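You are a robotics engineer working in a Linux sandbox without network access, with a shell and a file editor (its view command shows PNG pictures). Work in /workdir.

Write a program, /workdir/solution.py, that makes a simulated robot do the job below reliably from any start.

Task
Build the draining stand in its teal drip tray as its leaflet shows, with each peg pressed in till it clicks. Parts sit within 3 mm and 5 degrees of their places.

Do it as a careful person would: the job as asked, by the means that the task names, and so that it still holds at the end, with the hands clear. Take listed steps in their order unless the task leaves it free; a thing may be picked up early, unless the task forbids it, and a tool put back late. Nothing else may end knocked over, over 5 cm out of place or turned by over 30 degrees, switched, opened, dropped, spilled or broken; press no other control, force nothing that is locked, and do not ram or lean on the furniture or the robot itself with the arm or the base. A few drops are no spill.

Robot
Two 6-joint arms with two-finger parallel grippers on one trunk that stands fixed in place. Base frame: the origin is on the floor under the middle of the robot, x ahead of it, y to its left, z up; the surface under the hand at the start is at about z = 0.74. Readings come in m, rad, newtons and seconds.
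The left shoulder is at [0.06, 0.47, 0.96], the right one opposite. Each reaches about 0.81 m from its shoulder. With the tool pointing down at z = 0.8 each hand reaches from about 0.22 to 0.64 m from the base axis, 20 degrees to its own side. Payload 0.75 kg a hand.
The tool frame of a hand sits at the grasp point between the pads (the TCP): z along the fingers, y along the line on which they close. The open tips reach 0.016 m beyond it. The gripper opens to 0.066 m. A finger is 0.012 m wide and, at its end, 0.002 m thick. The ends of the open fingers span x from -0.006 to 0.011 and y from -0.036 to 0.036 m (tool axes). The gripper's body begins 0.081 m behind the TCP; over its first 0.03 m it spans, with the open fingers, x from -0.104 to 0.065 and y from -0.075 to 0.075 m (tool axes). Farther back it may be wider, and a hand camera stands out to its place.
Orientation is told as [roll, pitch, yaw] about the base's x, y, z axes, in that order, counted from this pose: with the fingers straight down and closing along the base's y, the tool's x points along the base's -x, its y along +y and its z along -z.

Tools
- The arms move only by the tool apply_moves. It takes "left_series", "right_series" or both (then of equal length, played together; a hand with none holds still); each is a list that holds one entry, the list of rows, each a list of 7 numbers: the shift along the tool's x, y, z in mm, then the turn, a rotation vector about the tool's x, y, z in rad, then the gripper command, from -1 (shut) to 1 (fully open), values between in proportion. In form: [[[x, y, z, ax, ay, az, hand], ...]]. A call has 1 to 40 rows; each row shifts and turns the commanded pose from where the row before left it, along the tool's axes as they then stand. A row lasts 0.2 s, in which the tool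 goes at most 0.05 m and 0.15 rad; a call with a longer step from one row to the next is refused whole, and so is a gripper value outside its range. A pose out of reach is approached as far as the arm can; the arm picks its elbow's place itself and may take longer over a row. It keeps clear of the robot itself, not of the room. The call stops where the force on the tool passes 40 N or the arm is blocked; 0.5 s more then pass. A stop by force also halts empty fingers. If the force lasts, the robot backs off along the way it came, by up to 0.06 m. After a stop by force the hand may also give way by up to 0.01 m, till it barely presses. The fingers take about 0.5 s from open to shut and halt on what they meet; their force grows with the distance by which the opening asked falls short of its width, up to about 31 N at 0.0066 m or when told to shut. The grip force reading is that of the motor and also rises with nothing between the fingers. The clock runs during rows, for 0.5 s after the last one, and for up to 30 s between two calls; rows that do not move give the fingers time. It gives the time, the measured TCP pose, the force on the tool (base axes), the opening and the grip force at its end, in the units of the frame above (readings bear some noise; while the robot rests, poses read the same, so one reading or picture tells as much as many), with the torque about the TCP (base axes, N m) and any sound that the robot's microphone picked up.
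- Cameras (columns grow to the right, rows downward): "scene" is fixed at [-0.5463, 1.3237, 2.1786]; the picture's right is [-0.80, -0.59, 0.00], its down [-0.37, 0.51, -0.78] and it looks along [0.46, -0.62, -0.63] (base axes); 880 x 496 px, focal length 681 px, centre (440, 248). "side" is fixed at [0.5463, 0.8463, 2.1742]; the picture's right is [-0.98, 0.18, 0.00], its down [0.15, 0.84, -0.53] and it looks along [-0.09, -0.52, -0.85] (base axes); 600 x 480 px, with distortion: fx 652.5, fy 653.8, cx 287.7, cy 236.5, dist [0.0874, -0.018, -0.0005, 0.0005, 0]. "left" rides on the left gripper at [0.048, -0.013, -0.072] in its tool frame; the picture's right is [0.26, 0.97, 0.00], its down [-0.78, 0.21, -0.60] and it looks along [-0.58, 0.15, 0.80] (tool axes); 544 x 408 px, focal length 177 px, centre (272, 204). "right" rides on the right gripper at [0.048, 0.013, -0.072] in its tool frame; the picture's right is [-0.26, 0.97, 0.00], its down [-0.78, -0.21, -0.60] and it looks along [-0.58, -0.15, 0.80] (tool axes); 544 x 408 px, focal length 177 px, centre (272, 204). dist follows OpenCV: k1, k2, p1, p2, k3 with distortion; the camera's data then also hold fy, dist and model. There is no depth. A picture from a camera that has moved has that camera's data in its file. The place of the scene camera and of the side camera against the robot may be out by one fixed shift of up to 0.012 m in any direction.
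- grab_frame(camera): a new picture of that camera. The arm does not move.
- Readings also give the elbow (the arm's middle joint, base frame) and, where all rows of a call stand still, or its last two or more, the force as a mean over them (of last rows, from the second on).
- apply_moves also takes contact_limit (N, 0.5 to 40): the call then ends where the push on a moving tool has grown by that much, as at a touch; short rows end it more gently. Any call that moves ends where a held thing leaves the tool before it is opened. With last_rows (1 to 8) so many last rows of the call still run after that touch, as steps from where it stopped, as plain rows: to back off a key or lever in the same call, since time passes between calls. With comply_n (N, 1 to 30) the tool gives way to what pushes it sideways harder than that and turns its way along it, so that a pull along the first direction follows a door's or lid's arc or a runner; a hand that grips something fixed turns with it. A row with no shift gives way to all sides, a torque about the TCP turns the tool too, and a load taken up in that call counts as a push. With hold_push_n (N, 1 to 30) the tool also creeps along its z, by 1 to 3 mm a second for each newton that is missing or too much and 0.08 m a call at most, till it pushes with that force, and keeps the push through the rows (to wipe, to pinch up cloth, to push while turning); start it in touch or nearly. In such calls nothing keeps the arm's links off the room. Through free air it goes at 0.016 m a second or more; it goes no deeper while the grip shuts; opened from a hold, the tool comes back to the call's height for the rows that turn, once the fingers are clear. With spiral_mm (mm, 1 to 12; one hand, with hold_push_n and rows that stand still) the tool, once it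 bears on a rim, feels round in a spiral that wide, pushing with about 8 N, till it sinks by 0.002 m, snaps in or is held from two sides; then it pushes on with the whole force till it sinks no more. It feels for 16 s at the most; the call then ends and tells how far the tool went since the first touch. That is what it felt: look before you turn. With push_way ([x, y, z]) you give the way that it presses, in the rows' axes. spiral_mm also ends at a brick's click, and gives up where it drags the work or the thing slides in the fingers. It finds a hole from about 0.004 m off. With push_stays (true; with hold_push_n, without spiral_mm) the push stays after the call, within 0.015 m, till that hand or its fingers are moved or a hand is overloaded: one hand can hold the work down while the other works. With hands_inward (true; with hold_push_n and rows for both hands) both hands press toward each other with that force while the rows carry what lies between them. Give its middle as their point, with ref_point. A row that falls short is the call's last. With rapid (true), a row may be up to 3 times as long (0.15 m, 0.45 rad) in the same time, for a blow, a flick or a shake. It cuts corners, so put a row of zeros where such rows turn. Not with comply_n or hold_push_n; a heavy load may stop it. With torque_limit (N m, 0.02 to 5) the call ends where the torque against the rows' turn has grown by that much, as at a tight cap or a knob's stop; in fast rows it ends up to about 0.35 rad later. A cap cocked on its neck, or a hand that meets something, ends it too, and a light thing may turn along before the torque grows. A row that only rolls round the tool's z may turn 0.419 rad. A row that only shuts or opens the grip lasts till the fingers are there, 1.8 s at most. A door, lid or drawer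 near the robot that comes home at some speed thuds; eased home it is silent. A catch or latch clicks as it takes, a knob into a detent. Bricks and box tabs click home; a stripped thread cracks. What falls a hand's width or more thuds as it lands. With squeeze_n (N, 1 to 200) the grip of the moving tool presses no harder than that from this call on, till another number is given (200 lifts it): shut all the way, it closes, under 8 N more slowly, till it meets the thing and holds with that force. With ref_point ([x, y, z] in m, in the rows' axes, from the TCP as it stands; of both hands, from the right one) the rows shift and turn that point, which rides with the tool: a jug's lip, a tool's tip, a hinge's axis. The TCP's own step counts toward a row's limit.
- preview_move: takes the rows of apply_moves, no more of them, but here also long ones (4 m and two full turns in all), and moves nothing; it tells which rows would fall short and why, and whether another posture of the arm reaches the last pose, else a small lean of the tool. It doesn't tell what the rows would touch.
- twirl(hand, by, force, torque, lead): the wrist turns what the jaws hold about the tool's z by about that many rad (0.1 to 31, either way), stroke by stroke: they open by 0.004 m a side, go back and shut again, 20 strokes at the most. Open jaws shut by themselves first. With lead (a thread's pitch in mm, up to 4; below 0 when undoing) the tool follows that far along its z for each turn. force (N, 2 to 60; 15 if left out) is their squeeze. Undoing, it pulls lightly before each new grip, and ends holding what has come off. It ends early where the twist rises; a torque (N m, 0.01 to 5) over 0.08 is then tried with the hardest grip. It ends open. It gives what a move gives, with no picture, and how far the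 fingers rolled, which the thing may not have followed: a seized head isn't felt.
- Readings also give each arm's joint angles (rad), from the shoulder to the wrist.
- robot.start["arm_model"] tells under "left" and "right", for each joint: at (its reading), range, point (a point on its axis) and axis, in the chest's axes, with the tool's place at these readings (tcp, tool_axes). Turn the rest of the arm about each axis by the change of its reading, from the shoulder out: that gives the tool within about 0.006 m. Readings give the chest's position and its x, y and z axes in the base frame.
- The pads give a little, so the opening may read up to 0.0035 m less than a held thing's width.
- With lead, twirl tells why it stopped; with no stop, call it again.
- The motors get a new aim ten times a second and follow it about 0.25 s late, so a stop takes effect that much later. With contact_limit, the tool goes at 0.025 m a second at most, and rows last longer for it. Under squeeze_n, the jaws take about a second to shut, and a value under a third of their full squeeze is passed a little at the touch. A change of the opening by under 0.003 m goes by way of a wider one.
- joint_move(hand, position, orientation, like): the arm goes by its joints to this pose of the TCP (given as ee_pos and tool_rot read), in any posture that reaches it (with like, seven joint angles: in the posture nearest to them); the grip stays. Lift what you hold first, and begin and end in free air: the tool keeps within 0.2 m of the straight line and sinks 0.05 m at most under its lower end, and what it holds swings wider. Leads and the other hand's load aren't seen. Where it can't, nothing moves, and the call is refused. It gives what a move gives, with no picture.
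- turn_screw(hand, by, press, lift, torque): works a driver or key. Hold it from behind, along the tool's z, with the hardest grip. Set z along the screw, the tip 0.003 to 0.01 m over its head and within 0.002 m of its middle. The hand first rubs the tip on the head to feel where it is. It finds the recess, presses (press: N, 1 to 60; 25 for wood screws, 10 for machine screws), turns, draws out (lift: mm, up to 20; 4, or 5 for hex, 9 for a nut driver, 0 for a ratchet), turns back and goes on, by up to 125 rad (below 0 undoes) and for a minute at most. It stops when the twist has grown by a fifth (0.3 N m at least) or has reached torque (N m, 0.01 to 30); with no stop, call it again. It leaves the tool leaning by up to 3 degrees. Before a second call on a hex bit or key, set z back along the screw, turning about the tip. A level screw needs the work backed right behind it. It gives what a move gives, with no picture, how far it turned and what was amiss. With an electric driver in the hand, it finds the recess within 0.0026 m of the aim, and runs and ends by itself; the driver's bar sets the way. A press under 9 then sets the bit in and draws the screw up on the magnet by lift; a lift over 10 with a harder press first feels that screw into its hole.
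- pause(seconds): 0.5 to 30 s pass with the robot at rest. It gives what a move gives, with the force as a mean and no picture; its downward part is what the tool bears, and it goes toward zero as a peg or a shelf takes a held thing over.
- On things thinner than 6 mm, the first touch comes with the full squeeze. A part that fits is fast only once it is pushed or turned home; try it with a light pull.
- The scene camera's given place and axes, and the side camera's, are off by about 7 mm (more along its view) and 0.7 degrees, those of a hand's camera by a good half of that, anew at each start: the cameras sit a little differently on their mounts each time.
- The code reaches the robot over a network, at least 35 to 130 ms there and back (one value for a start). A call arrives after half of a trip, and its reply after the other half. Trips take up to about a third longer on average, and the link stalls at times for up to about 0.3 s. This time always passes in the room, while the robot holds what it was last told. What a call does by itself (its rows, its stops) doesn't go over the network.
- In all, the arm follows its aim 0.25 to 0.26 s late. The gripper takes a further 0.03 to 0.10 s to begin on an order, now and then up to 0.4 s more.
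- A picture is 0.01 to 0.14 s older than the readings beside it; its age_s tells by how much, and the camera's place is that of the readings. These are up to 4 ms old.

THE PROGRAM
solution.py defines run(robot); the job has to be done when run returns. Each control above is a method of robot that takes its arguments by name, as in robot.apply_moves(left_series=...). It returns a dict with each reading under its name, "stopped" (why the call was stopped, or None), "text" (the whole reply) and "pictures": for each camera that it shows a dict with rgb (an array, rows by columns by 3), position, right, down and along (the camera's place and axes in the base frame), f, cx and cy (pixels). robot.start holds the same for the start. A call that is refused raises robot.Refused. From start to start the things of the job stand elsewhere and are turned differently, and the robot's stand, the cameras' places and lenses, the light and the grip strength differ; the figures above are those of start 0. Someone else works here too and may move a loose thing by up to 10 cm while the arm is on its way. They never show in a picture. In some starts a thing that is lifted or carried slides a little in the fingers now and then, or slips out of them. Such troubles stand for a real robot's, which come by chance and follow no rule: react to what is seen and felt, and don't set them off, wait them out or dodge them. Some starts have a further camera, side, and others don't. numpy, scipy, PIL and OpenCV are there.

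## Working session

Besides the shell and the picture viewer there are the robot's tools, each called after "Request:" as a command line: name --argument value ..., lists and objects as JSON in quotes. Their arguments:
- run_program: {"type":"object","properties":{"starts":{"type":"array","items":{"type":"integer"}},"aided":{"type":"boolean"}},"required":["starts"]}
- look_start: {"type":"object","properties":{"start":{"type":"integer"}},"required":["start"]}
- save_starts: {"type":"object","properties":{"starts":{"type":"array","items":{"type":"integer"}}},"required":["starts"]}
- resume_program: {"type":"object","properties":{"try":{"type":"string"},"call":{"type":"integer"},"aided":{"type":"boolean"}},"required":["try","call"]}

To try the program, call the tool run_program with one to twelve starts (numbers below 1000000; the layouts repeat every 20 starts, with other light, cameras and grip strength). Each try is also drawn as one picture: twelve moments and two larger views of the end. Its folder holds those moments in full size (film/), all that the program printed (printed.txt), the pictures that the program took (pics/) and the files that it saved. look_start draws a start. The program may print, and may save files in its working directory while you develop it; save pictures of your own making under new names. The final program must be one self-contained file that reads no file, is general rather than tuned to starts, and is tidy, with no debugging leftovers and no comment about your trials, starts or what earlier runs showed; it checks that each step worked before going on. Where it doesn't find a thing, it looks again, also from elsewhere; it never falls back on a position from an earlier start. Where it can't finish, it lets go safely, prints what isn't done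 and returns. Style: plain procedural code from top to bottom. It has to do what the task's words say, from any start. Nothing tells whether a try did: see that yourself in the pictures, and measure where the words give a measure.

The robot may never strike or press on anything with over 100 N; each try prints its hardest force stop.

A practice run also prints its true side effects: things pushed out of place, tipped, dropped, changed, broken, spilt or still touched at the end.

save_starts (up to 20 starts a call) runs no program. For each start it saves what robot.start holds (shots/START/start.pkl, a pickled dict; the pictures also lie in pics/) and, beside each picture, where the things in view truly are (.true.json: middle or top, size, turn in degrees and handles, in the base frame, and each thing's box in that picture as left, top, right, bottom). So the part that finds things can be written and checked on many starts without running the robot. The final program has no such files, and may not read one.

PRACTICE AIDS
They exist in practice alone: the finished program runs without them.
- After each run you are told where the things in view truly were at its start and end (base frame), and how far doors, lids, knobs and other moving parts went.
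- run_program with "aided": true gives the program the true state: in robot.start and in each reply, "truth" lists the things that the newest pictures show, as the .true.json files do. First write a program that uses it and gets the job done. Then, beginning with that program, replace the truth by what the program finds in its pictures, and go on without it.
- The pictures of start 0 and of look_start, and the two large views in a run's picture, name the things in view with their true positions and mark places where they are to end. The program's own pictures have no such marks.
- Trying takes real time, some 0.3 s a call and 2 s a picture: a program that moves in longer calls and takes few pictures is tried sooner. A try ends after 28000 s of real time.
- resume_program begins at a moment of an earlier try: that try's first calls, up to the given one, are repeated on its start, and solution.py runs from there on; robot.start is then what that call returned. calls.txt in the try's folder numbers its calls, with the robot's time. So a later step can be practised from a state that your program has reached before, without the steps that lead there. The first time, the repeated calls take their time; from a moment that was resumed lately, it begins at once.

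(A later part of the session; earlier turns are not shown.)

```bash
cd /workdir; cat src/p3_vision.py src/p4_finding.py
```

```text
# ---------------------------------------------------------------- shapes

def segment(a, b):
    """Points along an edge, each with the edge's direction."""
    a, b = np.array(a, float), np.array(b, float)
    count = max(2, int(np.linalg.norm(b - a) / 0.004))
    along = (np.arange(count) + 1.0) / (count + 1.0)
    return np.c_[a + along[:, None] * (b - a), np.tile(unit(b - a), (count, 1))]


def arc(centre, radius, angles):
    c, s, zero = np.cos(angles), np.sin(angles), np.zeros(len(angles))
    return np.c_[centre + radius * np.c_[c, s, zero], -s, c, zero]


def bar_shape(length, height, notches, depth, notched, holes):
    """Edges and solid boxes of a bar: x along it, z up, origin in its middle."""
    top, floor, side = notched * height / 2, notched * (height / 2 - depth), WIDTH / 2
    cuts = [-length / 2] + [n + s * NOTCH / 2 for n in notches for s in (-1, 1)] + [length / 2]
    profile, boxes = [(-length / 2, -top)], [((-length / 2, -side, -top), (length / 2, side, floor))]
    for i, (a, b) in enumerate(zip(cuts, cuts[1:])):
        profile += [(a, floor if i % 2 else top), (b, floor if i % 2 else top)]
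        if i % 2 == 0:
            boxes.append(((a, -side, -top), (b, side, top)))
    profile.append((length / 2, -top))
    edges = []
    for (x0, z0), (x1, z1) in zip(profile, profile[1:] + profile[:1]):
        edges += [segment((x0, y, z0), (x1, y, z1)) for y in (-side, side)]
        edges.append(segment((x0, -side, z0), (x0, side, z0)))
    rims = [arc((x, 0, height / 2), HOLE_RADIUS, np.arange(12) * np.pi / 6) for x in holes]
    return dict(edges=np.vstack(edges), rims=np.vstack(rims) if rims else np.zeros((0, 6)),
                boxes=np.sort(np.array(boxes), axis=1))


def tray_shape():
    """The tray's outline, counter-clockwise, with the origin in the middle of its underside."""
    x, y = TRAY_SIZE[:2] / 2
    r = TRAY_CORNER
    edges = [segment((x, r - y, 0), (x, y - r, 0)), segment((x - r, y, 0), (r - x, y, 0)),
             segment((-x, y - r, 0), (-x, r - y, 0)), segment((r - x, -y, 0), (x - r, -y, 0))]
    return dict(edges=np.vstack(edges), boxes=np.array([((-x, -y, 0), (x, y, TRAY_SIZE[2]))]))


def peg_shape(length):
    """A peg stands along z with the origin at its tip."""
    r = PEG_RADIUS * 0.9
    return dict(boxes=np.array([((-r, -r, TENON), (r, r, length)), ((-r / 2, -r / 2, 0), (r / 2, r / 2, TENON))]))


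SHAPES = {'tray': tray_shape(), **{kind: bar_shape(**sizes) for kind, sizes in BARS.items()},
          **{kind: peg_shape(length) for kind, length in PEGS.items()}}
PLAIN, TEAL_EDGE, HOLE_EDGE = range(3)


def hidden(thing, eye, points, shrink=0.0):
    """Which points the thing's boxes hide from the eye."""
    back = inverse(thing['pose'])
    start = carry(back, eye)
    rays = (carry(back, points) - start)[:, None]
    rays = np.where(np.abs(rays) < 1e-9, 1e-9, rays)
    boxes = SHAPES[thing['kind']]['boxes']
    a, b = (boxes[:, 0] + shrink - start) / rays, (boxes[:, 1] - shrink - start) / rays
    enter, leave = np.minimum(a, b).max(2), np.maximum(a, b).min(2)
    return ((enter < leave) & (enter < 1) & (leave > 0)).any(1)


def outline(thing, eye):
    """The thing's edges as seen from the eye: points with directions in its own axes, and their sorts."""
    kind, shape = thing['kind'], SHAPES[thing['kind']]
    local = carry(inverse(thing['pose']), eye)
    if kind == 'tray':
        edges = shape['edges'].copy()
        outward = np.cross(edges[:, 3:], UP)
        distance = ((edges[:, :3] - local) * outward).sum(1)
        wall = TRAY_WALL[((distance[:, None] + TRAY_WALL[:, 0]) / (local[2] - TRAY_WALL[:, 1])).argmax(1)]
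        edges[:, :3] += outward * wall[:, :1] + UP * wall[:, 1:]
        return edges, np.full(len(edges), TEAL_EDGE)
    edges = np.vstack([shape['edges'], shape['rims']])
    sorts = np.r_[np.full(len(shape['edges']), PLAIN), np.full(len(shape['rims']), HOLE_EDGE)]
    shown = ~hidden(thing, eye, carry(thing['pose'], edges[:, :3]), shrink=0.00005)
    return edges[shown], sorts[shown]


# ---------------------------------------------------------------- pictures

def make_view(picture, arm=None):
    """A picture made ready for measuring, with a mask of what the dark robot leaves free."""
    image = cv2.GaussianBlur(picture['rgb'].astype(np.float32), (0, 0), 0.7)
    image /= np.percentile(image.max(2), 85)
    red, green, blue = np.moveaxis(cv2.GaussianBlur(image, (0, 0), 1.0), 2, 0)
    bright = np.maximum(np.maximum(red, green), blue)
    dark = bright < 0.16
    dark = cv2.morphologyEx(dark.astype(np.uint8), cv2.MORPH_OPEN, np.ones((5, 5), np.uint8))
    _, patches, stats, _ = cv2.connectedComponentsWithStats(dark)
    robot = (dark > 0) & (stats[:, cv2.CC_STAT_AREA] > 600)[patches]
    free = cv2.distanceTransform(np.pad(~robot, 1).astype(np.uint8), cv2.DIST_L2, 3)[1:-1, 1:-1]
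    teal = ((np.minimum(green, 1.15 * blue) - red) / (green + red + 0.05) > 0.22).astype(np.float32)
    view = dict(image=image, free=free, teal=teal, f=picture['f'], pose=camera_pose(picture),
                centre=np.array([picture['cx'], picture['cy']]) - 0.5)
    if arm is not None:
        view['arm'] = arm
        view['q'] = joints_for(arm, view['pose'] @ inverse(arm['mount']), arm['q'], errors=np.zeros(17))
        view['q'] = arm['q'] if view['q'] is None else view['q']
        place_view(view)
    return view


def place_view(view):
    view['pose'] = tool_pose(view['arm'], view['q']) @ eye_in_tool(view['arm'])


def project(view, points):
    """Pixels of points; those behind the camera land outside the picture."""
    local = carry(inverse(view['pose']), points)
    depth = local[..., 2:]
    return np.where(depth > 0.01, local[..., :2] / np.maximum(depth, 0.01) * view['f'] + view['centre'], -1e4)


def sample(image, pixels):
    grid = np.ascontiguousarray(pixels, np.float32)
    grid = grid.reshape(len(grid), -1, 2)
    values = cv2.remap(image, grid, None, cv2.INTER_LINEAR, borderMode=cv2.BORDER_CONSTANT)
    return values.reshape(pixels.shape[:-1] + image.shape[2:])


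# ---------------------------------------------------------------- fitting edges

def edge_marks(thing, view, others):
    """The edge points that this view should show clearly, with their pixels and normals."""
    eye = view['pose'][:3, 3]
    edges, sorts = outline(thing, eye)
    points = carry(thing['pose'], edges[:, :3])
    pixels = project(view, points)
    along = unit(project(view, carry(thing['pose'], edges[:, :3] + 1e-4 * edges[:, 3:])) - pixels)
    normals = along @ np.array([[0.0, 1.0], [-1.0, 0.0]])
    keep = (sample(view['free'], pixels) > 4) & (np.linalg.norm(points - eye, axis=1) < 0.6)
    for other in others:
        if other is not thing and keep.any():
            keep[keep] = ~hidden(other, eye, points[keep], shrink=-0.001)
    edges, sorts, pixels, along, normals = (a[keep] for a in (edges, sorts, pixels, along, normals))
    gaps = pixels[None] - pixels[:, None]
    across, lengthwise = np.abs((gaps * normals[:, None]).sum(2)), np.abs((gaps * along[:, None]).sum(2))
    apart = np.linalg.norm(np.cross(edges[None, :, :3] - edges[:, None, :3], edges[:, None, 3:]), axis=2)
    crowded = (across < 2.5) & (lengthwise < 5) & (apart > 0.003) & (np.abs(along @ along.T) > 0.8)
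    keep = ~crowded.any(1) | (sorts != PLAIN)
    return edges[keep, :3], sorts[keep], pixels[keep], normals[keep]


def find_edges(view, sorts, pixels, normals, reach):
    """For each mark, how far along its normal the picture's edge lies, and how sharp that edge is."""
    step = 0.5 if reach < 10 else 1.0
    offsets = np.arange(-reach - 2 * step, reach + 2.5 * step, step)
    line = pixels[:, None] + offsets[:, None] * normals[:, None]
    aside = 1.3 * normals[:, None, ::-1] * (-1, 1) * (sorts != HOLE_EDGE)[:, None, None]
    colours = sum(sample(view['image'], line + k * aside) for k in (-1, 0, 1)) / 3
    slope = (colours[:, 2:] - colours[:, :-2]) / (2 * step)
    sharp = np.linalg.norm(slope, axis=2) / np.sqrt(3)
    sharp[sorts == TEAL_EDGE] = (slope @ (1, -0.5, -0.5))[sorts == TEAL_EDGE]
    sharp[sorts == HOLE_EDGE] = slope.mean(2)[sorts == HOLE_EDGE]
    before, middle, after = sharp[:, :-2], sharp[:, 1:-1], sharp[:, 2:]
    offsets = offsets[2:-2]
    peaks = (middle >= before) & (middle > after) & (sample(view['free'], line[:, 2:-2]) > 3)
    rim = sorts == TEAL_EDGE
    if rim.any():
        inside = sample(view['teal'], line[rim, 2:-2] - 2.5 * normals[rim, None])
        beyond = sample(view['image'], line[rim, 2:-2] + 2.5 * normals[rim, None])
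        peaks[rim] &= (inside > 0.5) & (beyond[..., 0] > 0.35) & (beyond[..., 0] > 1.1 * beyond[..., 1])
    merit = np.where(peaks, np.sqrt(np.maximum(middle, 0)), 0) * np.exp(-0.5 * (offsets / reach) ** 2)
    best = np.arange(len(pixels)), merit.argmax(1)
    bend = np.minimum(before[best] + after[best] - 2 * middle[best], -1e-9)
    found = offsets[best[1]] + step * np.clip(0.5 * (before[best] - after[best]) / bend, -1, 1)
    return found, np.where(peaks[best], middle[best], 0)


def fit(thing, views, spread, reaches=(5, 3, 2, 2), others=()):
    """Moves a copy of the thing till its edges meet the pictures'. spread is how far it may be off, in
    its own axes. The copy also tells the share of edges met, their number and the pose's information."""
    prior = thing['pose']
    others = [other for other in others if other is not thing]
    thing = dict(thing, met=0.0, marks=0, information=np.zeros((6, 6)))
    stiffness = np.diag(1 / np.asarray(spread, float) ** 2)
    for reach in reaches:
        rows, misses, weights = [], [], []
        for view in views:
            points, sorts, pixels, normals = edge_marks(thing, view, others)
            if len(points) == 0:
                continue
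            found, sharp = find_edges(view, sorts, pixels, normals, reach)
            relative = inverse(view['pose']) @ thing['pose']
            local = carry(relative, points)
            pull = np.c_[normals, -(normals * local[:, :2]).sum(1) / local[:, 2]] * view['f'] / local[:, 2:]
            pull = pull @ relative[:3, :3]
            rows.append(np.c_[pull, np.cross(points, pull)])
            misses.append(found)
            weights.append(np.clip((sharp - np.where(sorts == TEAL_EDGE, 0.02, 0.006)) / 0.025, 0, 1))
        if not rows:
            return dict(thing, met=0.0, marks=0)
        rows, misses, weights = np.vstack(rows), np.concatenate(misses), np.concatenate(weights)
        scale = 4.0 * min(1.0, 40 * np.sqrt(len(views)) / max(weights.sum(), 1.0))
        drift, step = difference(prior, thing['pose']), np.zeros(6)
        for width in np.geomspace(reach, max(0.5, reach / 6), 5):
            trust = scale * weights / (1 + ((misses - rows @ step) / width) ** 2) ** 2
            information = rows.T @ (rows * trust[:, None])
            step = np.linalg.solve(information + stiffness, rows.T @ (trust * misses) - stiffness @ drift)
        left = misses - rows @ step
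        thing.update(pose=moved(thing['pose'], step), information=information, marks=len(left),
                     met=float(np.mean((np.abs(left) < 0.9) * np.minimum(2 * weights, 1))))
    return thing


# ---------------------------------------------------------------- the tray and the arms' errors

def plan_pixels(view, corner, size, cell, height):
    """Pixels of the cells of a level grid; its rows run along y and its columns along x."""
    x, y = np.meshgrid(corner[0] + cell * np.arange(size[0]), corner[1] + cell * np.arange(size[1]))
    return project(view, np.dstack([x, y, np.full(x.shape, height)]))


def spot_tray(views):
    """The tray, roughly, as the rectangle that best covers what is teal on the table; or None."""
    corner, size, cell = np.array([0.05, -0.55]), (200, 275), 0.004
    votes = np.zeros(size[::-1], np.float32)
    for view in views:
        pixels = plan_pixels(view, corner, size, cell, TABLE + 0.009)
        red, green, _ = np.moveaxis(sample(view['image'], pixels), 2, 0)
        bare = (red > 0.3) & (red > 0.75 * green)
        votes += (sample(view['teal'], pixels) - 0.7 * bare) * (sample(view['free'], pixels) > 2)
    x, y = np.meshgrid(*[cell * np.arange(-46, 47)] * 2)
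    best = (0.0, None)
    for yaw in np.radians(np.arange(-90, 90, 2)):
        u, v = x * np.cos(yaw) + y * np.sin(yaw), y * np.cos(yaw) - x * np.sin(yaw)
        cover = (np.abs(u) < TRAY_SIZE[0] / 2) & (np.abs(v) < TRAY_SIZE[1] / 2)
        score = cv2.filter2D(votes, -1, (cover / cover.sum()).astype(np.float32), borderType=cv2.BORDER_CONSTANT)
        _, top, _, at = cv2.minMaxLoc(score)
        if top > best[0]:
            best = (top, flat_pose(*(corner + cell * np.array(at)), TABLE, yaw))
    return dict(kind='tray', pose=best[1]) if best[0] > 0.1 else None


def sight_tray(view, guess):
    """The tray's pose before one camera, whatever the arm's errors, with a matrix that whitens its error."""
    loose = (0.04, 0.04, 0.02, 0.08, 0.08, 0.15)
    reaches = (25, 16, 10, 6, 3, 2, 2)
    found = fit(guess, [view], loose, reaches)
    if found['met'] < 0.6:
        spotted = spot_tray([view])
        if spotted is not None:
            found = max(found, fit(spotted, [view], loose, reaches), key=lambda tray: tray['met'])
    if found['met'] < 0.4 or found['marks'] < 50:
        return None
    if found['pose'][:2, 0] @ guess['pose'][:2, 0] < 0:
        half_turn = np.diag([-1.0, -1, 1, -1, -1, 1])
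        found.update(pose=found['pose'] @ pose(turn=(0, 0, np.pi)),
                     information=half_turn @ found['information'] @ half_turn)
    spread = np.linalg.inv(found['information'] + np.diag(np.array(loose) ** -2.0))
    spread += np.diag(np.array([0.0004] * 3 + [0.0012] * 3) ** 2)
    return dict(view=view, relative=inverse(view['pose']) @ found['pose'], pose=found['pose'],
                whiten=np.linalg.inv(np.linalg.cholesky(spread)))


ERROR_SPREAD = np.array([0.003] * 3 + [0.01, 0.01, 0.03] + [0.02, 0.02, 0.07, 0.05, 0.07]
                        + [0.006] * 3 + [0.005] * 3)


def error_effect(arm, q, errors, point):
    """The camera's pose, and how each of the arm's errors shifts and turns what it sees at a point."""
    tool, axes, pivots = chain(arm, q, errors)
    eye = tool @ eye_in_tool(arm, errors)
    turns = np.vstack([np.zeros((3, 3)), np.eye(3), axes[1:], np.zeros((3, 3)), eye[:3, :3].T])
    pivots = np.vstack([np.tile(arm['points'][1], (6, 1)), pivots[1:], np.tile(eye[:3, 3], (6, 1))])
    shifts = np.cross(turns, point - pivots)
    shifts[:3], shifts[11:14] = np.eye(3), eye[:3, :3].T
    return eye, np.c_[shifts, turns].T


def solve_errors(sightings, moved_at):
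    """Both arms' errors from their sightings of the tray, which may have been moved before one of them."""
    errors = np.zeros((2, 17))
    trays = np.array([(*s['pose'][:2, 3], heading(s['pose'])) for s in (sightings[0], sightings[-1])])
    stiffness = np.r_[np.tile(ERROR_SPREAD, 2), np.full(6, 10.0)] ** -2.0
    for width in (100, 30, 10, 5, 3, 3, 3):
        normal, pull, misses = np.diag(stiffness), -stiffness * np.r_[errors.ravel(), np.zeros(6)], []
        for i, sighting in enumerate(sightings):
            view, side, spell = sighting['view'], HANDS.index(sighting['view']['arm']['hand']), int(i >= moved_at)
            tray = flat_pose(*trays[spell, :2], TABLE, trays[spell, 2])
            eye, effect = error_effect(view['arm'], view['q'], errors[side], tray[:3, 3])
            rows = np.zeros((6, 40))
            rows[:, 17 * side:17 * side + 17] = effect
            rows[:, 34 + 3 * spell:37 + 3 * spell] = -np.eye(6)[:, (0, 1, 5)]
            rows = sighting['whiten'] @ np.kron(np.eye(2), tray[:3, :3].T) @ rows
            miss = sighting['whiten'] @ difference(eye @ sighting['relative'], tray)
            misses.append(np.linalg.norm(miss))
            weight = 1 / (1 + (misses[-1] / width) ** 2)
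            normal, pull = normal + weight * rows.T @ rows, pull + weight * rows.T @ miss
        step = np.linalg.solve(normal, pull)
        errors, trays = errors + step[:34].reshape(2, 17), trays + step[34:].reshape(2, 3)
    misses = np.array(misses)
    return dict(errors=errors, tray=flat_pose(*trays[1, :2], TABLE, trays[1, 2]), misses=misses,
                cost=9 * np.log1p((misses / 3) ** 2).sum() + ((errors / ERROR_SPREAD) ** 2).sum())
```

```bash
cd /workdir; cat dev.py base.py mont.py lst.py; cat t3.py; python3 lst.py
```

```text
# offline helpers
import pickle,glob,sys,time
import numpy as np,cv2
np.set_printoptions(linewidth=200,suppress=True,precision=2)
for _f in sorted(glob.glob('/workdir/src/p*.py')): exec(compile(open(_f).read(),_f,'exec'))
def load(run): return pickle.load(open(f'/workdir/runs/{run}/log.pkl','rb'))
def draw(view,things,others=(),sc=2,rot=True,reach=3,crop=None):
    im=np.clip(view['image']*200,0,255).astype(np.uint8)[...,::-1].copy()
    im[(view['free']<=0),2]+=40
    im=cv2.resize(im,None,fx=sc,fy=sc,interpolation=cv2.INTER_CUBIC)
    for t in things:
        P,S,px,n=edge_marks(t,view,others)
        if not len(P): continue
        f,sh=find_edges(view,S,px,n,reach)
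        for p,a,b in zip(px,f,sh):
            c=(0,255,0) if abs(a)<0.9 and b>0.012 else (0,0,255)
            cv2.circle(im,tuple(int(x) for x in np.round(((p+0.5)*sc-0.5)*16)),int(16*max(0.6,sc*0.35)),c,-1,cv2.LINE_AA,4)
    if crop: im=im[int(crop[1]*sc):int(crop[3]*sc),int(crop[0]*sc):int(crop[2]*sc)]
    return im[::-1,::-1].copy() if rot else im
def sheet(ims,cols,out='v/a.png',labels=None):
    h=max(i.shape[0] for i in ims);w=max(i.shape[1] for i in ims);M=np.zeros((-(-len(ims)//cols)*h,cols*w,3),np.uint8)
    for k,i in enumerate(ims):
        i=i.copy()
        if labels: cv2.putText(i,str(labels[k]),(3,14),0,0.5,(0,255,255),1)
        M[(k//cols)*h:(k//cols)*h+i.shape[0],(k%cols)*w:(k%cols)*w+i.shape[1]]=i
    cv2.imwrite('/workdir/'+out,M)
def views_of(L):
    for h in HANDS: ARMS[h]=new_arm(L[0][2],h)
    V=[]
    for i,(n,k,r) in enumerate(L):
        if n=='grab_frame':
            c=k['camera'];V.append(make_view(r['pictures'][c],ARMS.get(c)));V[-1]['call']=i;V[-1]['tag']=k.get('tag')
        elif 'left_ee_pos' in r:
            for h in HANDS: take_reading(ARMS[h],r)
    return V
import numpy as np, cv2, pickle
from scipy.spatial.transform import Rotation as Rot
R0=np.diag([-1.,1.,-1.])
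def rot_of(rpy): return Rot.from_euler('xyz',rpy).as_matrix()@R0
def rpy_of(R): return Rot.from_matrix(R@R0.T).as_euler('xyz')
def pose(r,h): return np.array(r[h+'_ee_pos']),rot_of(r[h+'_tool_rot'])
def rows_between(p,R,p1,R1,g,step=0.04,turn=0.13,n=None):
    rv=Rot.from_matrix(R.T@R1).as_rotvec()
    if n is None: n=max(1,int(np.ceil(max(np.linalg.norm(p1-p)/step,np.linalg.norm(rv)/turn))))
    rows=[]
    for i in range(n):
        Ri=R@Rot.from_rotvec(rv*i/n).as_matrix()
        rows.append([*(Ri.T@(p1-p)/n*1000),*(rv/n),g])
    return [[float(x) for x in r] for r in rows]

class Kin:
    def __init__(s,m,chest):
        idx=[i for i in range(7) if np.linalg.norm(m['axis'][i])>0.5]
        s.idx=idx
        s.at=np.array(m['at'])[idx]; s.rng=np.array(m['range'])[idx]
        s.pt=np.array(m['point'])[idx]+chest; a=np.array(m['axis'])[idx]; s.ax=a/np.linalg.norm(a,axis=1)[:,None]
        s.tcp=np.array(m['tcp'])+chest; s.R=Rot.from_matrix(np.array(m['tool_axes']).T).as_matrix()
    def fk(s,q,jac=False):
        R=np.eye(3);t=np.zeros(3);A=[];P=[]
        for i in range(6):
            A.append(R@s.ax[i]);P.append(R@s.pt[i]+t)
            Ri=cv2.Rodrigues(s.ax[i]*(q[i]-s.at[i]))[0]
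            t=t+R@(s.pt[i]-Ri@s.pt[i]);R=R@Ri
        p=R@s.tcp+t
        if jac:
            A=np.array(A);P=np.array(P)
            return p,R@s.R,np.vstack([np.cross(A,p-P).T,A.T])
        return p,R@s.R
    def ik(s,p,R,q):
        q=np.array(q,float)
        for _ in range(60):
            p0,Q,J=s.fk(q,True)
            e=np.r_[p-p0,cv2.Rodrigues(R@Q.T)[0].ravel()]
            if np.abs(e).max()<1e-7: break
            d=np.linalg.solve(J.T@J+1e-6*np.eye(6),J.T@e)
            q=q+d*min(1,0.3/np.abs(d).max())
        return q
class Rec:
    def __init__(s,robot):
        s.r=robot;s.log=[('start',{},robot.start)];s.start=robot.start;s.Refused=robot.Refused;s.tag=None
    def __getattr__(s,n):
        f=getattr(s.r,n)
        def g(**k):
            o=f(**k);s.log.append((n,dict(k,tag=s.tag),o));return o
        return g
    def save(s): pickle.dump(s.log,open('log.pkl','wb'))
import sys,cv2,numpy as np
# usage: mont.py out cols scale rot files...
out,cols,sc,rot=sys.argv[1],int(sys.argv[2]),float(sys.argv[3]),int(sys.argv[4])
ims=[]
for f in sys.argv[5:]:
    crop=None
    if ':' in f: f,c=f.split(':');crop=[int(x) for x in c.split(',')]
    im=cv2.imread(f)
    if crop: im=im[crop[1]:crop[3],crop[0]:crop[2]]
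    if rot: im=im[::-1,::-1]
    im=cv2.resize(im,None,fx=sc,fy=sc,interpolation=cv2.INTER_CUBIC if sc>1 else cv2.INTER_AREA)
    cv2.putText(im,f.split('/')[-1][:-4],(3,14),0,0.45,(0,255,255),1)
    ims.append(im)
h=max(i.shape[0] for i in ims);w=max(i.shape[1] for i in ims)
rows=(len(ims)+cols-1)//cols
M=np.zeros((rows*h,cols*w,3),np.uint8)
for k,i in enumerate(ims): M[(k//cols)*h:(k//cols)*h+i.shape[0],(k%cols)*w:(k%cols)*w+i.shape[1]]=i
cv2.imwrite(out,M)
import json,glob,pickle,sys
for s in range(20):
    th={}
    for f in glob.glob(f'shots/{s}/pics/*.true.json'):
        for t in json.load(open(f))['things']:
            th[(t['name'],tuple(t['centre']))]=t
    d=pickle.load(open(f'shots/{s}/start.pkl','rb'))
    print('---',s,list(d['pictures']),d['left_ee_pos'],d['right_ee_pos'],d['chest position'],d['arm_model']['left']['point'][1])
    pegs=[]
    for k in sorted(th):
        t=th[k]
        if 'peg' in t['name'] and t['tilt']==0: pegs.append(t); continue
        print('  ',t['name'],t['centre'],t['size'],t['yaw'],t['tilt'],t['foot_top_z'],{a:b for a,b in t.items() if a not in('name','centre','size','yaw','tilt','foot_top_z','box')})
    print('   pegs',len(pegs),[(t['name'][0],*t['centre'][:2]) for t in pegs],pegs[0]['foot_top_z'],pegs[-1]['foot_top_z'])
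from dev import *
for run in sys.argv[1:]:
    L=load(run);V=views_of(L);st=L[0][2]
    t0=time.time();tray=spot_tray([make_view(p) for p in st['pictures'].values()]);print(run,tray['pose'][:2,3],np.degrees(heading(tray['pose'])),time.time()-t0)
    S=[s for s in (sight_tray(v,tray) for v in V if v['tag']!='hand') if s]
    print(len(S),time.time()-t0)
    r=solve_errors(S,0);print(time.time()-t0,r['cost'],r['tray'][:2,3]*1000,np.degrees(heading(r['tray'])));print(r['errors']*1000);print(np.round(r['misses'],1))
    pickle.dump(r,open(f'v/cal_{run}.pkl','wb'))
--- 0 ['scene', 'right', 'left', 'side'] [0.3492, 0.0488, 0.9783] [0.4106, -0.384, 1.0152] [0.0, -0.0, 0.9599] [0.06, 0.47, 0.0]
   cross bearer [0.534, 0.152, 0.762] [0.18, 0.02, 0.028] 177.0 0 [0.748, 0.776] {}
   cross bearer [0.56, 0.228, 0.762] [0.18, 0.02, 0.028] -18.0 0 [0.748, 0.776] {}
   cup rail [0.46, 0.305, 0.761] [0.266, 0.02, 0.026] 0.0 0 [0.748, 0.774] {}
   drip tray [0.436, -0.051, 0.747] [0.29, 0.21, 0.014] -86.0 0 [0.74, 0.754] {}
   plate rail [0.46, 0.355, 0.761] [0.266, 0.02, 0.026] 0.0 0 [0.748, 0.774] {}
   plate rail [0.516, 0.453, 0.753] [0.266, 0.02, 0.026] 7.0 0 [0.74, 0.766] {}
   pegs 10 [('l', 0.543, -0.398), ('l', 0.548, -0.352), ('s', 0.352, -0.375), ('s', 0.358, -0.33), ('s', 0.4, -0.381), ('s', 0.405, -0.335), ('s', 0.448, -0.386), ('s', 0.453, -0.341), ('s', 0.495, -0.392), ('s', 0.501, -0.346)] [0.75, 0.887] [0.75, 0.837]
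--- 1 ['scene', 'right', 'left', 'side'] [0.2863, 0.042, 1.0659] [0.4265, -0.3483, 1.0604] [-0.0, -0.0001, 0.9601] [0.06, 0.47, 0.0]
   cross bearer [0.435, 0.245, 0.762] [0.18, 0.02, 0.028] 4.0 0 [0.748, 0.776] {}
   cross bearer [0.554, -0.019, 0.754] [0.18, 0.02, 0.028] 86.0 0 [0.74, 0.768] {}
   cup rail [0.428, 0.345, 0.761] [0.266, 0.02, 0.026] 4.0 0 [0.748, 0.774] {}
   drip tray [0.399, -0.001, 0.747] [0.29, 0.21, 0.014] 93.0 0 [0.74, 0.754] {}
   plate rail [0.431, 0.295, 0.761] [0.266, 0.02, 0.026] 4.0 0 [0.748, 0.774] {}
   plate rail [0.463, 0.456, 0.75] [0.266, 0.02, 0.026] 14.0 90 [0.74, 0.76] {}
   pegs 10 [('l', 0.49, -0.36), ('l', 0.502, -0.316), ('s', 0.305, -0.306), ('s', 0.318, -0.262), ('s', 0.351, -0.32), ('s', 0.364, -0.275), ('s', 0.397, -0.333), ('s', 0.41, -0.289), ('s', 0.444, -0.346), ('s', 0.456, -0.302)] [0.75, 0.887] [0.75, 0.837]
--- 2 ['scene', 'right', 'left', 'side'] [0.3501, 0.0346, 0.9528] [0.4063, -0.3374, 1.084] [0.0001, -0.0, 0.9601] [0.06, 0.47, 0.0]
   cross bearer [0.314, 0.073, 0.754] [0.18, 0.02, 0.028] -96.0 0 [0.74, 0.768] {}
   cross bearer [0.455, 0.214, 0.762] [0.18, 0.02, 0.028] -3.0 0 [0.748, 0.776] {}
   cup rail [0.462, 0.363, 0.761] [0.266, 0.02, 0.026] -3.0 0 [0.748, 0.774] {}
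   drip tray [0.475, -0.016, 0.747] [0.29, 0.21, 0.014] -84.0 0 [0.74, 0.754] {}
   plate rail [0.46, 0.314, 0.761] [0.266, 0.02, 0.026] -3.0 0 [0.748, 0.774] {}
   plate rail [0.505, 0.442, 0.759] [0.266, 0.02, 0.026] -169.0 9 [0.74, 0.779] {}
   pegs 10 [('l', 0.54, -0.251), ('l', 0.547, -0.296), ('s', 0.35, -0.279), ('s', 0.357, -0.324), ('s', 0.398, -0.272), ('s', 0.405, -0.317), ('s', 0.445, -0.265), ('s', 0.452, -0.31), ('s', 0.493, -0.258), ('s', 0.5, -0.303)] [0.75, 0.887] [0.75, 0.837]
--- 3 ['scene', 'right', 'left', 'side'] [0.3519, 0.0177, 0.9941] [0.4136, -0.4014, 1.0132] [-0.0002, 0.0001, 0.9601] [0.06, 0.47, 0.0]
   cross bearer [0.433, 0.188, 0.762] [0.18, 0.02, 0.028] 3.0 0 [0.748, 0.776] {}
   cross bearer [0.436, 0.138, 0.762] [0.18, 0.02, 0.028] 3.0 0 [0.748, 0.776] {}
   cup rail [0.427, 0.288, 0.761] [0.266, 0.02, 0.026] 3.0 0 [0.748, 0.774] {}
   drip tray [0.459, -0.1, 0.747] [0.29, 0.21, 0.014] -23.0 0 [0.74, 0.754] {}
   plate rail [0.43, 0.238, 0.761] [0.266, 0.02, 0.026] 3.0 0 [0.748, 0.774] {}
   plate rail [0.491, 0.423, 0.753] [0.266, 0.02, 0.026] -166.0 0 [0.74, 0.766] {}
   pegs 10 [('l', 0.552, -0.358), ('l', 0.554, -0.404), ('s', 0.36, -0.366), ('s', 0.362, -0.412), ('s', 0.408, -0.364), ('s', 0.41, -0.41), ('s', 0.456, -0.362), ('s', 0.458, -0.408), ('s', 0.504, -0.36), ('s', 0.506, -0.406)] [0.75, 0.887] [0.75, 0.837]
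--- 4 ['scene', 'right', 'left', 'side'] [0.3522, 0.0054, 0.9771] [0.3463, -0.3568, 1.026] [-0.0001, -0.0001, 0.96] [0.06, 0.47, 0.0]
   cross bearer [0.308, -0.07, 0.754] [0.18, 0.02, 0.028] -76.0 0 [0.74, 0.768] {}
   cross bearer [0.46, 0.155, 0.762] [0.18, 0.02, 0.028] 0.0 0 [0.748, 0.776] {}
   cup rail [0.46, 0.255, 0.761] [0.266, 0.02, 0.026] 0.0 0 [0.748, 0.774] {}
   drip tray [0.499, -0.094, 0.747] [0.29, 0.21, 0.014] -86.0 0 [0.74, 0.754] {}
   plate rail [0.439, 0.4, 0.757] [0.266, 0.02, 0.026] 46.0 2 [0.74, 0.775] {}
   plate rail [0.46, 0.205, 0.761] [0.266, 0.02, 0.026] 0.0 0 [0.748, 0.774] {}
   pegs 10 [('l', 0.542, -0.4), ('l', 0.548, -0.355), ('s', 0.352, -0.375), ('s', 0.358, -0.329), ('s', 0.399, -0.381), ('s', 0.406, -0.335), ('s', 0.447, -0.387), ('s', 0.453, -0.342), ('s', 0.495, -0.394), ('s', 0.501, -0.348)] [0.75, 0.887] [0.75, 0.837]
--- 5 ['scene', 'right', 'left', 'side'] [0.351, 0.0267, 0.9525] [0.4013, -0.4154, 1.0412] [0.0, -0.0001, 0.9599] [0.06, 0.47, 0.0]
   cross bearer [0.46, 0.155, 0.762] [0.18, 0.02, 0.028] 0.0 0 [0.748, 0.776] {}
   cross bearer [0.46, 0.205, 0.762] [0.18, 0.02, 0.028] 0.0 0 [0.748, 0.776] {}
   cup rail [0.561, 0.317, 0.761] [0.266, 0.02, 0.026] -176.0 0 [0.748, 0.774] {}
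   drip tray [0.437, -0.074, 0.747] [0.29, 0.21, 0.014] -70.0 0 [0.74, 0.754] {}
   plate rail [0.429, 0.442, 0.753] [0.266, 0.02, 0.026] 7.0 0 [0.74, 0.766] {}
   plate rail [0.46, 0.255, 0.761] [0.266, 0.02, 0.026] 0.0 0 [0.748, 0.774] {}
   pegs 10 [('l', 0.552, -0.39), ('l', 0.554, -0.345), ('s', 0.36, -0.382), ('s', 0.362, -0.336), ('s', 0.408, -0.384), ('s', 0.41, -0.338), ('s', 0.456, -0.386), ('s', 0.458, -0.34), ('s', 0.504, -0.388), ('s', 0.506, -0.342)] [0.75, 0.887] [0.75, 0.837]
--- 6 ['scene', 'right', 'left', 'side'] [0.3517, -0.0139, 0.9519] [0.3746, -0.3831, 1.0772] [-0.0, -0.0, 0.9599] [0.06, 0.47, 0.0]
   cross bearer [0.29, 0.043, 0.758] [0.18, 0.02, 0.028] 84.0 3 [0.74, 0.776] {}
   cross bearer [0.431, 0.191, 0.762] [0.18, 0.02, 0.028] -1.0 0 [0.748, 0.776] {}
   cup rail [0.455, 0.456, 0.753] [0.266, 0.02, 0.026] 5.0 0 [0.74, 0.766] {}
   drip tray [0.461, -0.086, 0.747] [0.29, 0.21, 0.014] -88.0 0 [0.74, 0.754] {}
   plate rail [0.433, 0.341, 0.761] [0.266, 0.02, 0.026] -1.0 0 [0.748, 0.774] {}
   plate rail [0.5, 0.264, 0.761] [0.266, 0.02, 0.026] -164.0 0 [0.748, 0.774] {}
   pegs 10 [('l', 0.555, -0.376), ('l', 0.555, -0.33), ('s', 0.363, -0.375), ('s', 0.363, -0.329), ('s', 0.411, -0.375), ('s', 0.411, -0.329), ('s', 0.459, -0.376), ('s', 0.459, -0.33), ('s', 0.507, -0.376), ('s', 0.507, -0.33)] [0.75, 0.887] [0.75, 0.837]
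--- 7 ['scene', 'right', 'left', 'side'] [0.3513, 0.0355, 0.9898] [0.3781, -0.3074, 1.0004] [-0.0, 0.0, 0.96] [0.06, 0.47, 0.0]
   cross bearer [0.392, 0.159, 0.762] [0.18, 0.02, 0.028] 7.0 0 [0.748, 0.776] {}
   cross bearer [0.443, 0.211, 0.762] [0.18, 0.02, 0.028] -6.0 0 [0.748, 0.776] {}
   cup rail [0.454, 0.31, 0.761] [0.266, 0.02, 0.026] -6.0 0 [0.748, 0.774] {}
   drip tray [0.46, -0.077, 0.747] [0.29, 0.21, 0.014] 75.0 0 [0.74, 0.754] {}
   plate rail [0.409, 0.462, 0.753] [0.266, 0.02, 0.026] 8.0 0 [0.74, 0.766] {}
   plate rail [0.449, 0.26, 0.761] [0.266, 0.02, 0.026] -6.0 0 [0.748, 0.774] {}
   pegs 10 [('l', 0.549, -0.385), ('l', 0.554, -0.339), ('s', 0.358, -0.365), ('s', 0.363, -0.319), ('s', 0.406, -0.37), ('s', 0.411, -0.324), ('s', 0.454, -0.375), ('s', 0.459, -0.329), ('s', 0.501, -0.38), ('s', 0.506, -0.334)] [0.75, 0.887] [0.75, 0.837]
--- 8 ['scene', 'right', 'left', 'side'] [0.2869, -0.0169, 0.9523] [0.3619, -0.3878, 1.0328] [0.0002, -0.0001, 0.9601] [0.06, 0.47, 0.0]
   cross bearer [0.481, 0.126, 0.762] [0.18, 0.02, 0.028] -1.0 0 [0.748, 0.776] {}
   cross bearer [0.533, 0.196, 0.762] [0.18, 0.02, 0.028] -175.0 0 [0.748, 0.776] {}
   cup rail [0.493, 0.266, 0.761] [0.266, 0.02, 0.026] -176.0 0 [0.748, 0.774] {}
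   drip tray [0.438, -0.063, 0.747] [0.29, 0.21, 0.014] -174.0 0 [0.74, 0.754] {}
   plate rail [0.471, 0.469, 0.753] [0.266, 0.02, 0.026] -151.0 0 [0.74, 0.766] {}
   plate rail [0.486, 0.326, 0.761] [0.266, 0.02, 0.026] -1.0 0 [0.748, 0.774] {}
   pegs 10 [('l', 0.549, -0.329), ('l', 0.555, -0.375), ('s', 0.358, -0.353), ('s', 0.364, -0.399), ('s', 0.406, -0.347), ('s', 0.412, -0.393), ('s', 0.454, -0.341), ('s', 0.459, -0.387), ('s', 0.501, -0.335), ('s', 0.507, -0.381)] [0.75, 0.887] [0.75, 0.837]
--- 9 ['scene', 'right', 'left', 'side'] [0.3486, 0.054, 0.9762] [0.3651, -0.312, 1.0649] [-0.0001, -0.0, 0.96] [0.06, 0.47, 0.0]
   cross bearer [0.441, 0.108, 0.75] [0.18, 0.02, 0.028] 4.0 90 [0.74, 0.76] {}
   cross bearer [0.49, 0.186, 0.762] [0.18, 0.02, 0.028] 167.0 0 [0.748, 0.776] {}
   cup rail [0.46, 0.305, 0.761] [0.266, 0.02, 0.026] 0.0 0 [0.748, 0.774] {}
   drip tray [0.464, -0.05, 0.747] [0.29, 0.21, 0.014] 171.0 0 [0.74, 0.754] {}
   plate rail [0.534, 0.256, 0.761] [0.266, 0.02, 0.026] -6.0 0 [0.748, 0.774] {}
   plate rail [0.542, 0.435, 0.753] [0.266, 0.02, 0.026] 160.0 0 [0.74, 0.766] {}
   pegs 10 [('l', 0.554, -0.343), ('l', 0.556, -0.389), ('s', 0.362, -0.356), ('s', 0.365, -0.402), ('s', 0.41, -0.353), ('s', 0.413, -0.398), ('s', 0.458, -0.349), ('s', 0.461, -0.395), ('s', 0.506, -0.346), ('s', 0.509, -0.392)] [0.75, 0.887] [0.75, 0.837]
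--- 10 ['scene', 'right', 'left', 'side'] [0.3513, 0.0306, 1.0048] [0.3803, -0.3418, 0.99] [-0.0001, -0.0, 0.9599] [0.06, 0.47, 0.0]
   cross bearer [0.449, 0.102, 0.75] [0.18, 0.02, 0.028] 175.0 90 [0.74, 0.76] {}
   cross bearer [0.483, 0.186, 0.762] [0.18, 0.02, 0.028] 7.0 0 [0.748, 0.776] {}
   cup rail [0.453, 0.291, 0.761] [0.266, 0.02, 0.026] -2.0 0 [0.748, 0.774] {}
   drip tray [0.465, -0.086, 0.747] [0.29, 0.21, 0.014] -87.0 0 [0.74, 0.754] {}
   plate rail [0.452, 0.241, 0.761] [0.266, 0.02, 0.026] -2.0 0 [0.748, 0.774] {}
   plate rail [0.522, 0.451, 0.753] [0.266, 0.02, 0.026] 176.0 0 [0.74, 0.766] {}
   pegs 10 [('l', 0.547, -0.322), ('l', 0.552, -0.367), ('s', 0.356, -0.34), ('s', 0.36, -0.386), ('s', 0.404, -0.335), ('s', 0.408, -0.381), ('s', 0.452, -0.331), ('s', 0.456, -0.377), ('s', 0.499, -0.326), ('s', 0.504, -0.372)] [0.75, 0.887] [0.75, 0.837]
--- 11 ['scene', 'right', 'left', 'side'] [0.2843, 0.0554, 1.0786] [0.3858, -0.3483, 1.0761] [-0.0001, 0.0001, 0.96] [0.06, 0.47, 0.0]
   cross bearer [0.404, 0.207, 0.762] [0.18, 0.02, 0.028] 0.0 0 [0.748, 0.776] {}
   cross bearer [0.404, 0.257, 0.762] [0.18, 0.02, 0.028] 0.0 0 [0.748, 0.776] {}
   cup rail [0.567, 0.052, 0.753] [0.266, 0.02, 0.026] 91.0 0 [0.74, 0.766] {}
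   drip tray [0.334, 0.005, 0.747] [0.29, 0.21, 0.014] -91.0 0 [0.74, 0.754] {}
   plate rail [0.451, 0.385, 0.761] [0.266, 0.02, 0.026] -5.0 0 [0.748, 0.774] {}
   plate rail [0.565, 0.492, 0.753] [0.266, 0.02, 0.026] 3.0 0 [0.74, 0.766] {}
   pegs 10 [('l', 0.487, -0.23), ('l', 0.503, -0.273), ('s', 0.306, -0.295), ('s', 0.322, -0.339), ('s', 0.351, -0.279), ('s', 0.367, -0.322), ('s', 0.397, -0.262), ('s', 0.412, -0.306), ('s', 0.442, -0.246), ('s', 0.457, -0.289)] [0.75, 0.887] [0.75, 0.837]
--- 12 ['scene', 'right', 'left', 'side'] [0.3428, 0.0835, 0.9759] [0.4715, -0.3253, 0.9779] [0.0001, -0.0, 0.9599] [0.06, 0.47, 0.0]
   cross bearer [0.347, 0.156, 0.754] [0.18, 0.02, 0.028] -83.0 0 [0.74, 0.768] {}
   cross bearer [0.537, 0.176, 0.762] [0.18, 0.02, 0.028] 0.0 0 [0.748, 0.776] {}
   cup rail [0.525, 0.337, 0.761] [0.266, 0.02, 0.026] 0.0 0 [0.748, 0.774] {}
   drip tray [0.535, -0.038, 0.747] [0.29, 0.21, 0.014] -74.0 0 [0.74, 0.754] {}
   plate rail [0.536, 0.376, 0.761] [0.266, 0.02, 0.026] 0.0 0 [0.748, 0.774] {}
   plate rail [0.537, 0.276, 0.761] [0.266, 0.02, 0.026] 0.0 0 [0.748, 0.774] {}
   pegs 10 [('l', 0.592, -0.272), ('l', 0.596, -0.318), ('s', 0.401, -0.288), ('s', 0.405, -0.334), ('s', 0.449, -0.284), ('s', 0.453, -0.33), ('s', 0.497, -0.28), ('s', 0.5, -0.326), ('s', 0.544, -0.276), ('s', 0.548, -0.322)] [0.75, 0.887] [0.75, 0.837]
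--- 13 ['scene', 'right', 'left', 'side'] [0.3512, 0.029, 0.9766] [0.3567, -0.2664, 0.9853] [0.0001, -0.0001, 0.9602] [0.06, 0.47, 0.0]
   cross bearer [0.519, 0.248, 0.762] [0.18, 0.02, 0.028] 15.0 0 [0.748, 0.776] {}
   cross bearer [0.531, 0.199, 0.762] [0.18, 0.02, 0.028] 15.0 0 [0.748, 0.776] {}
   cup rail [0.493, 0.345, 0.761] [0.266, 0.02, 0.026] 15.0 0 [0.748, 0.774] {}
   drip tray [0.459, -0.043, 0.747] [0.29, 0.21, 0.014] -101.0 0 [0.74, 0.754] {}
   plate rail [0.459, 0.421, 0.759] [0.266, 0.02, 0.026] 4.0 10 [0.74, 0.778] {}
   plate rail [0.506, 0.296, 0.761] [0.266, 0.02, 0.026] 15.0 0 [0.748, 0.774] {}
   pegs 10 [('l', 0.595, -0.278), ('l', 0.6, -0.324), ('s', 0.404, -0.299), ('s', 0.409, -0.345), ('s', 0.452, -0.294), ('s', 0.457, -0.339), ('s', 0.5, -0.288), ('s', 0.505, -0.334), ('s', 0.548, -0.283), ('s', 0.553, -0.329)] [0.75, 0.887] [0.75, 0.837]
--- 14 ['scene', 'right', 'left', 'side'] [0.3493, 0.0528, 1.0336] [0.3496, -0.3243, 1.079] [-0.0001, 0.0001, 0.9601] [0.06, 0.47, 0.0]
   cross bearer [0.383, 0.1, 0.759] [0.18, 0.02, 0.028] 21.0 8 [0.74, 0.778] {}
   cross bearer [0.462, 0.199, 0.762] [0.18, 0.02, 0.028] 4.0 0 [0.748, 0.776] {}
   cup rail [0.455, 0.299, 0.761] [0.266, 0.02, 0.026] 4.0 0 [0.748, 0.774] {}
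   drip tray [0.445, -0.094, 0.747] [0.29, 0.21, 0.014] 6.0 0 [0.74, 0.754] {}
   plate rail [0.458, 0.249, 0.761] [0.266, 0.02, 0.026] 4.0 0 [0.748, 0.774] {}
   plate rail [0.461, 0.426, 0.758] [0.266, 0.02, 0.026] -40.0 3 [0.74, 0.776] {}
   pegs 10 [('l', 0.55, -0.364), ('l', 0.55, -0.318), ('s', 0.358, -0.361), ('s', 0.358, -0.315), ('s', 0.406, -0.362), ('s', 0.406, -0.316), ('s', 0.454, -0.363), ('s', 0.454, -0.317), ('s', 0.502, -0.363), ('s', 0.502, -0.317)] [0.75, 0.887] [0.75, 0.837]
--- 15 ['scene', 'right', 'left', 'side'] [0.3469, 0.0638, 1.0165] [0.4171, -0.3881, 1.0201] [-0.0002, 0.0002, 0.9601] [0.06, 0.47, 0.0]
   cross bearer [0.296, 0.057, 0.758] [0.18, 0.02, 0.028] -102.0 3 [0.74, 0.777] {}
   cross bearer [0.387, 0.187, 0.762] [0.18, 0.02, 0.028] -3.0 0 [0.748, 0.776] {}
   cup rail [0.458, 0.292, 0.761] [0.266, 0.02, 0.026] -1.0 0 [0.748, 0.774] {}
   drip tray [0.467, -0.065, 0.747] [0.29, 0.21, 0.014] -90.0 0 [0.74, 0.754] {}
   plate rail [0.427, 0.412, 0.758] [0.266, 0.02, 0.026] 32.0 4 [0.74, 0.776] {}
   plate rail [0.457, 0.242, 0.761] [0.266, 0.02, 0.026] -1.0 0 [0.748, 0.774] {}
   pegs 10 [('l', 0.55, -0.329), ('l', 0.55, -0.283), ('s', 0.358, -0.329), ('s', 0.358, -0.283), ('s', 0.406, -0.329), ('s', 0.406, -0.283), ('s', 0.454, -0.329), ('s', 0.454, -0.283), ('s', 0.502, -0.329), ('s', 0.502, -0.283)] [0.75, 0.887] [0.75, 0.837]
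--- 16 ['scene', 'right', 'left', 'side'] [0.3499, 0.0464, 0.9787] [0.3419, -0.2404, 1.068] [0.0, -0.0, 0.96] [0.06, 0.47, 0.0]
   cross bearer [0.422, 0.213, 0.762] [0.18, 0.02, 0.028] -5.0 0 [0.748, 0.776] {}
   cross bearer [0.427, 0.263, 0.762] [0.18, 0.02, 0.028] -5.0 0 [0.748, 0.776] {}
   cup rail [0.436, 0.363, 0.761] [0.266, 0.02, 0.026] -5.0 0 [0.748, 0.774] {}
   drip tray [0.447, -0.051, 0.747] [0.29, 0.21, 0.014] 123.0 0 [0.74, 0.754] {}
   plate rail [0.409, 0.477, 0.758] [0.266, 0.02, 0.026] 24.0 4 [0.74, 0.776] {}
   plate rail [0.431, 0.313, 0.761] [0.266, 0.02, 0.026] -5.0 0 [0.748, 0.774] {}
   pegs 10 [('l', 0.55, -0.307), ('l', 0.552, -0.353), ('s', 0.359, -0.312), ('s', 0.36, -0.358), ('s', 0.407, -0.311), ('s', 0.408, -0.357), ('s', 0.455, -0.31), ('s', 0.456, -0.356), ('s', 0.503, -0.308), ('s', 0.504, -0.354)] [0.75, 0.887] [0.75, 0.837]
--- 17 ['scene', 'right', 'left', 'side'] [0.2882, -0.0086, 1.0319] [0.4392, -0.3762, 1.0681] [0.0001, -0.0, 0.96] [0.06, 0.47, 0.0]
   cross bearer [0.313, 0.024, 0.754] [0.18, 0.02, 0.028] 99.0 0 [0.74, 0.768] {}
   cross bearer [0.51, 0.144, 0.762] [0.18, 0.02, 0.028] -168.0 0 [0.748, 0.776] {}
   cup rail [0.456, 0.305, 0.761] [0.266, 0.02, 0.026] 13.0 0 [0.748, 0.774] {}
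   drip tray [0.498, -0.108, 0.747] [0.29, 0.21, 0.014] -97.0 0 [0.74, 0.754] {}
   plate rail [0.468, 0.256, 0.761] [0.266, 0.02, 0.026] 13.0 0 [0.748, 0.774] {}
   plate rail [0.51, 0.379, 0.761] [0.266, 0.02, 0.026] 23.0 0 [0.748, 0.774] {}
   pegs 10 [('l', 0.547, -0.337), ('l', 0.55, -0.383), ('s', 0.355, -0.352), ('s', 0.359, -0.397), ('s', 0.403, -0.348), ('s', 0.407, -0.394), ('s', 0.451, -0.344), ('s', 0.454, -0.39), ('s', 0.499, -0.34), ('s', 0.502, -0.386)] [0.75, 0.887] [0.75, 0.837]
--- 18 ['scene', 'right', 'left', 'side'] [0.3477, 0.0601, 1.0267] [0.3927, -0.3016, 1.0803] [-0.0001, -0.0, 0.96] [0.06, 0.47, 0.0]
   cross bearer [0.453, 0.188, 0.762] [0.18, 0.02, 0.028] -2.0 0 [0.748, 0.776] {}
   cross bearer [0.455, 0.238, 0.762] [0.18, 0.02, 0.028] -2.0 0 [0.748, 0.776] {}
   cup rail [0.509, 0.488, 0.753] [0.266, 0.02, 0.026] -12.0 0 [0.74, 0.766] {}
   drip tray [0.458, -0.026, 0.747] [0.29, 0.21, 0.014] 29.0 0 [0.74, 0.754] {}
   plate rail [0.457, 0.288, 0.761] [0.266, 0.02, 0.026] -2.0 0 [0.748, 0.774] {}
   plate rail [0.461, 0.388, 0.761] [0.266, 0.02, 0.026] -2.0 0 [0.748, 0.774] {}
   pegs 10 [('l', 0.551, -0.27), ('l', 0.555, -0.316), ('s', 0.36, -0.288), ('s', 0.364, -0.333), ('s', 0.407, -0.283), ('s', 0.412, -0.329), ('s', 0.455, -0.279), ('s', 0.459, -0.325), ('s', 0.503, -0.274), ('s', 0.507, -0.32)] [0.75, 0.887] [0.75, 0.837]
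--- 19 ['scene', 'right', 'left', 'side'] [0.2887, -0.0007, 1.0327] [0.3986, -0.3059, 1.0729] [-0.0, 0.0, 0.9599] [0.06, 0.47, 0.0]
   cross bearer [0.402, 0.201, 0.762] [0.18, 0.02, 0.028] -176.0 0 [0.748, 0.776] {}
   cross bearer [0.427, 0.142, 0.762] [0.18, 0.02, 0.028] -180.0 0 [0.748, 0.776] {}
   cup rail [0.522, 0.439, 0.753] [0.266, 0.02, 0.026] -170.0 0 [0.74, 0.766] {}
   drip tray [0.5, -0.067, 0.747] [0.29, 0.21, 0.014] 81.0 0 [0.74, 0.754] {}
   plate rail [0.477, 0.244, 0.761] [0.266, 0.02, 0.026] -3.0 0 [0.748, 0.774] {}
   plate rail [0.482, 0.344, 0.761] [0.266, 0.02, 0.026] -3.0 0 [0.748, 0.774] {}
   pegs 10 [('l', 0.557, -0.345), ('l', 0.56, -0.299), ('s', 0.366, -0.336), ('s', 0.368, -0.29), ('s', 0.414, -0.338), ('s', 0.416, -0.292), ('s', 0.461, -0.34), ('s', 0.464, -0.294), ('s', 0.509, -0.343), ('s', 0.512, -0.297)] [0.75, 0.887] [0.75, 0.837]
```

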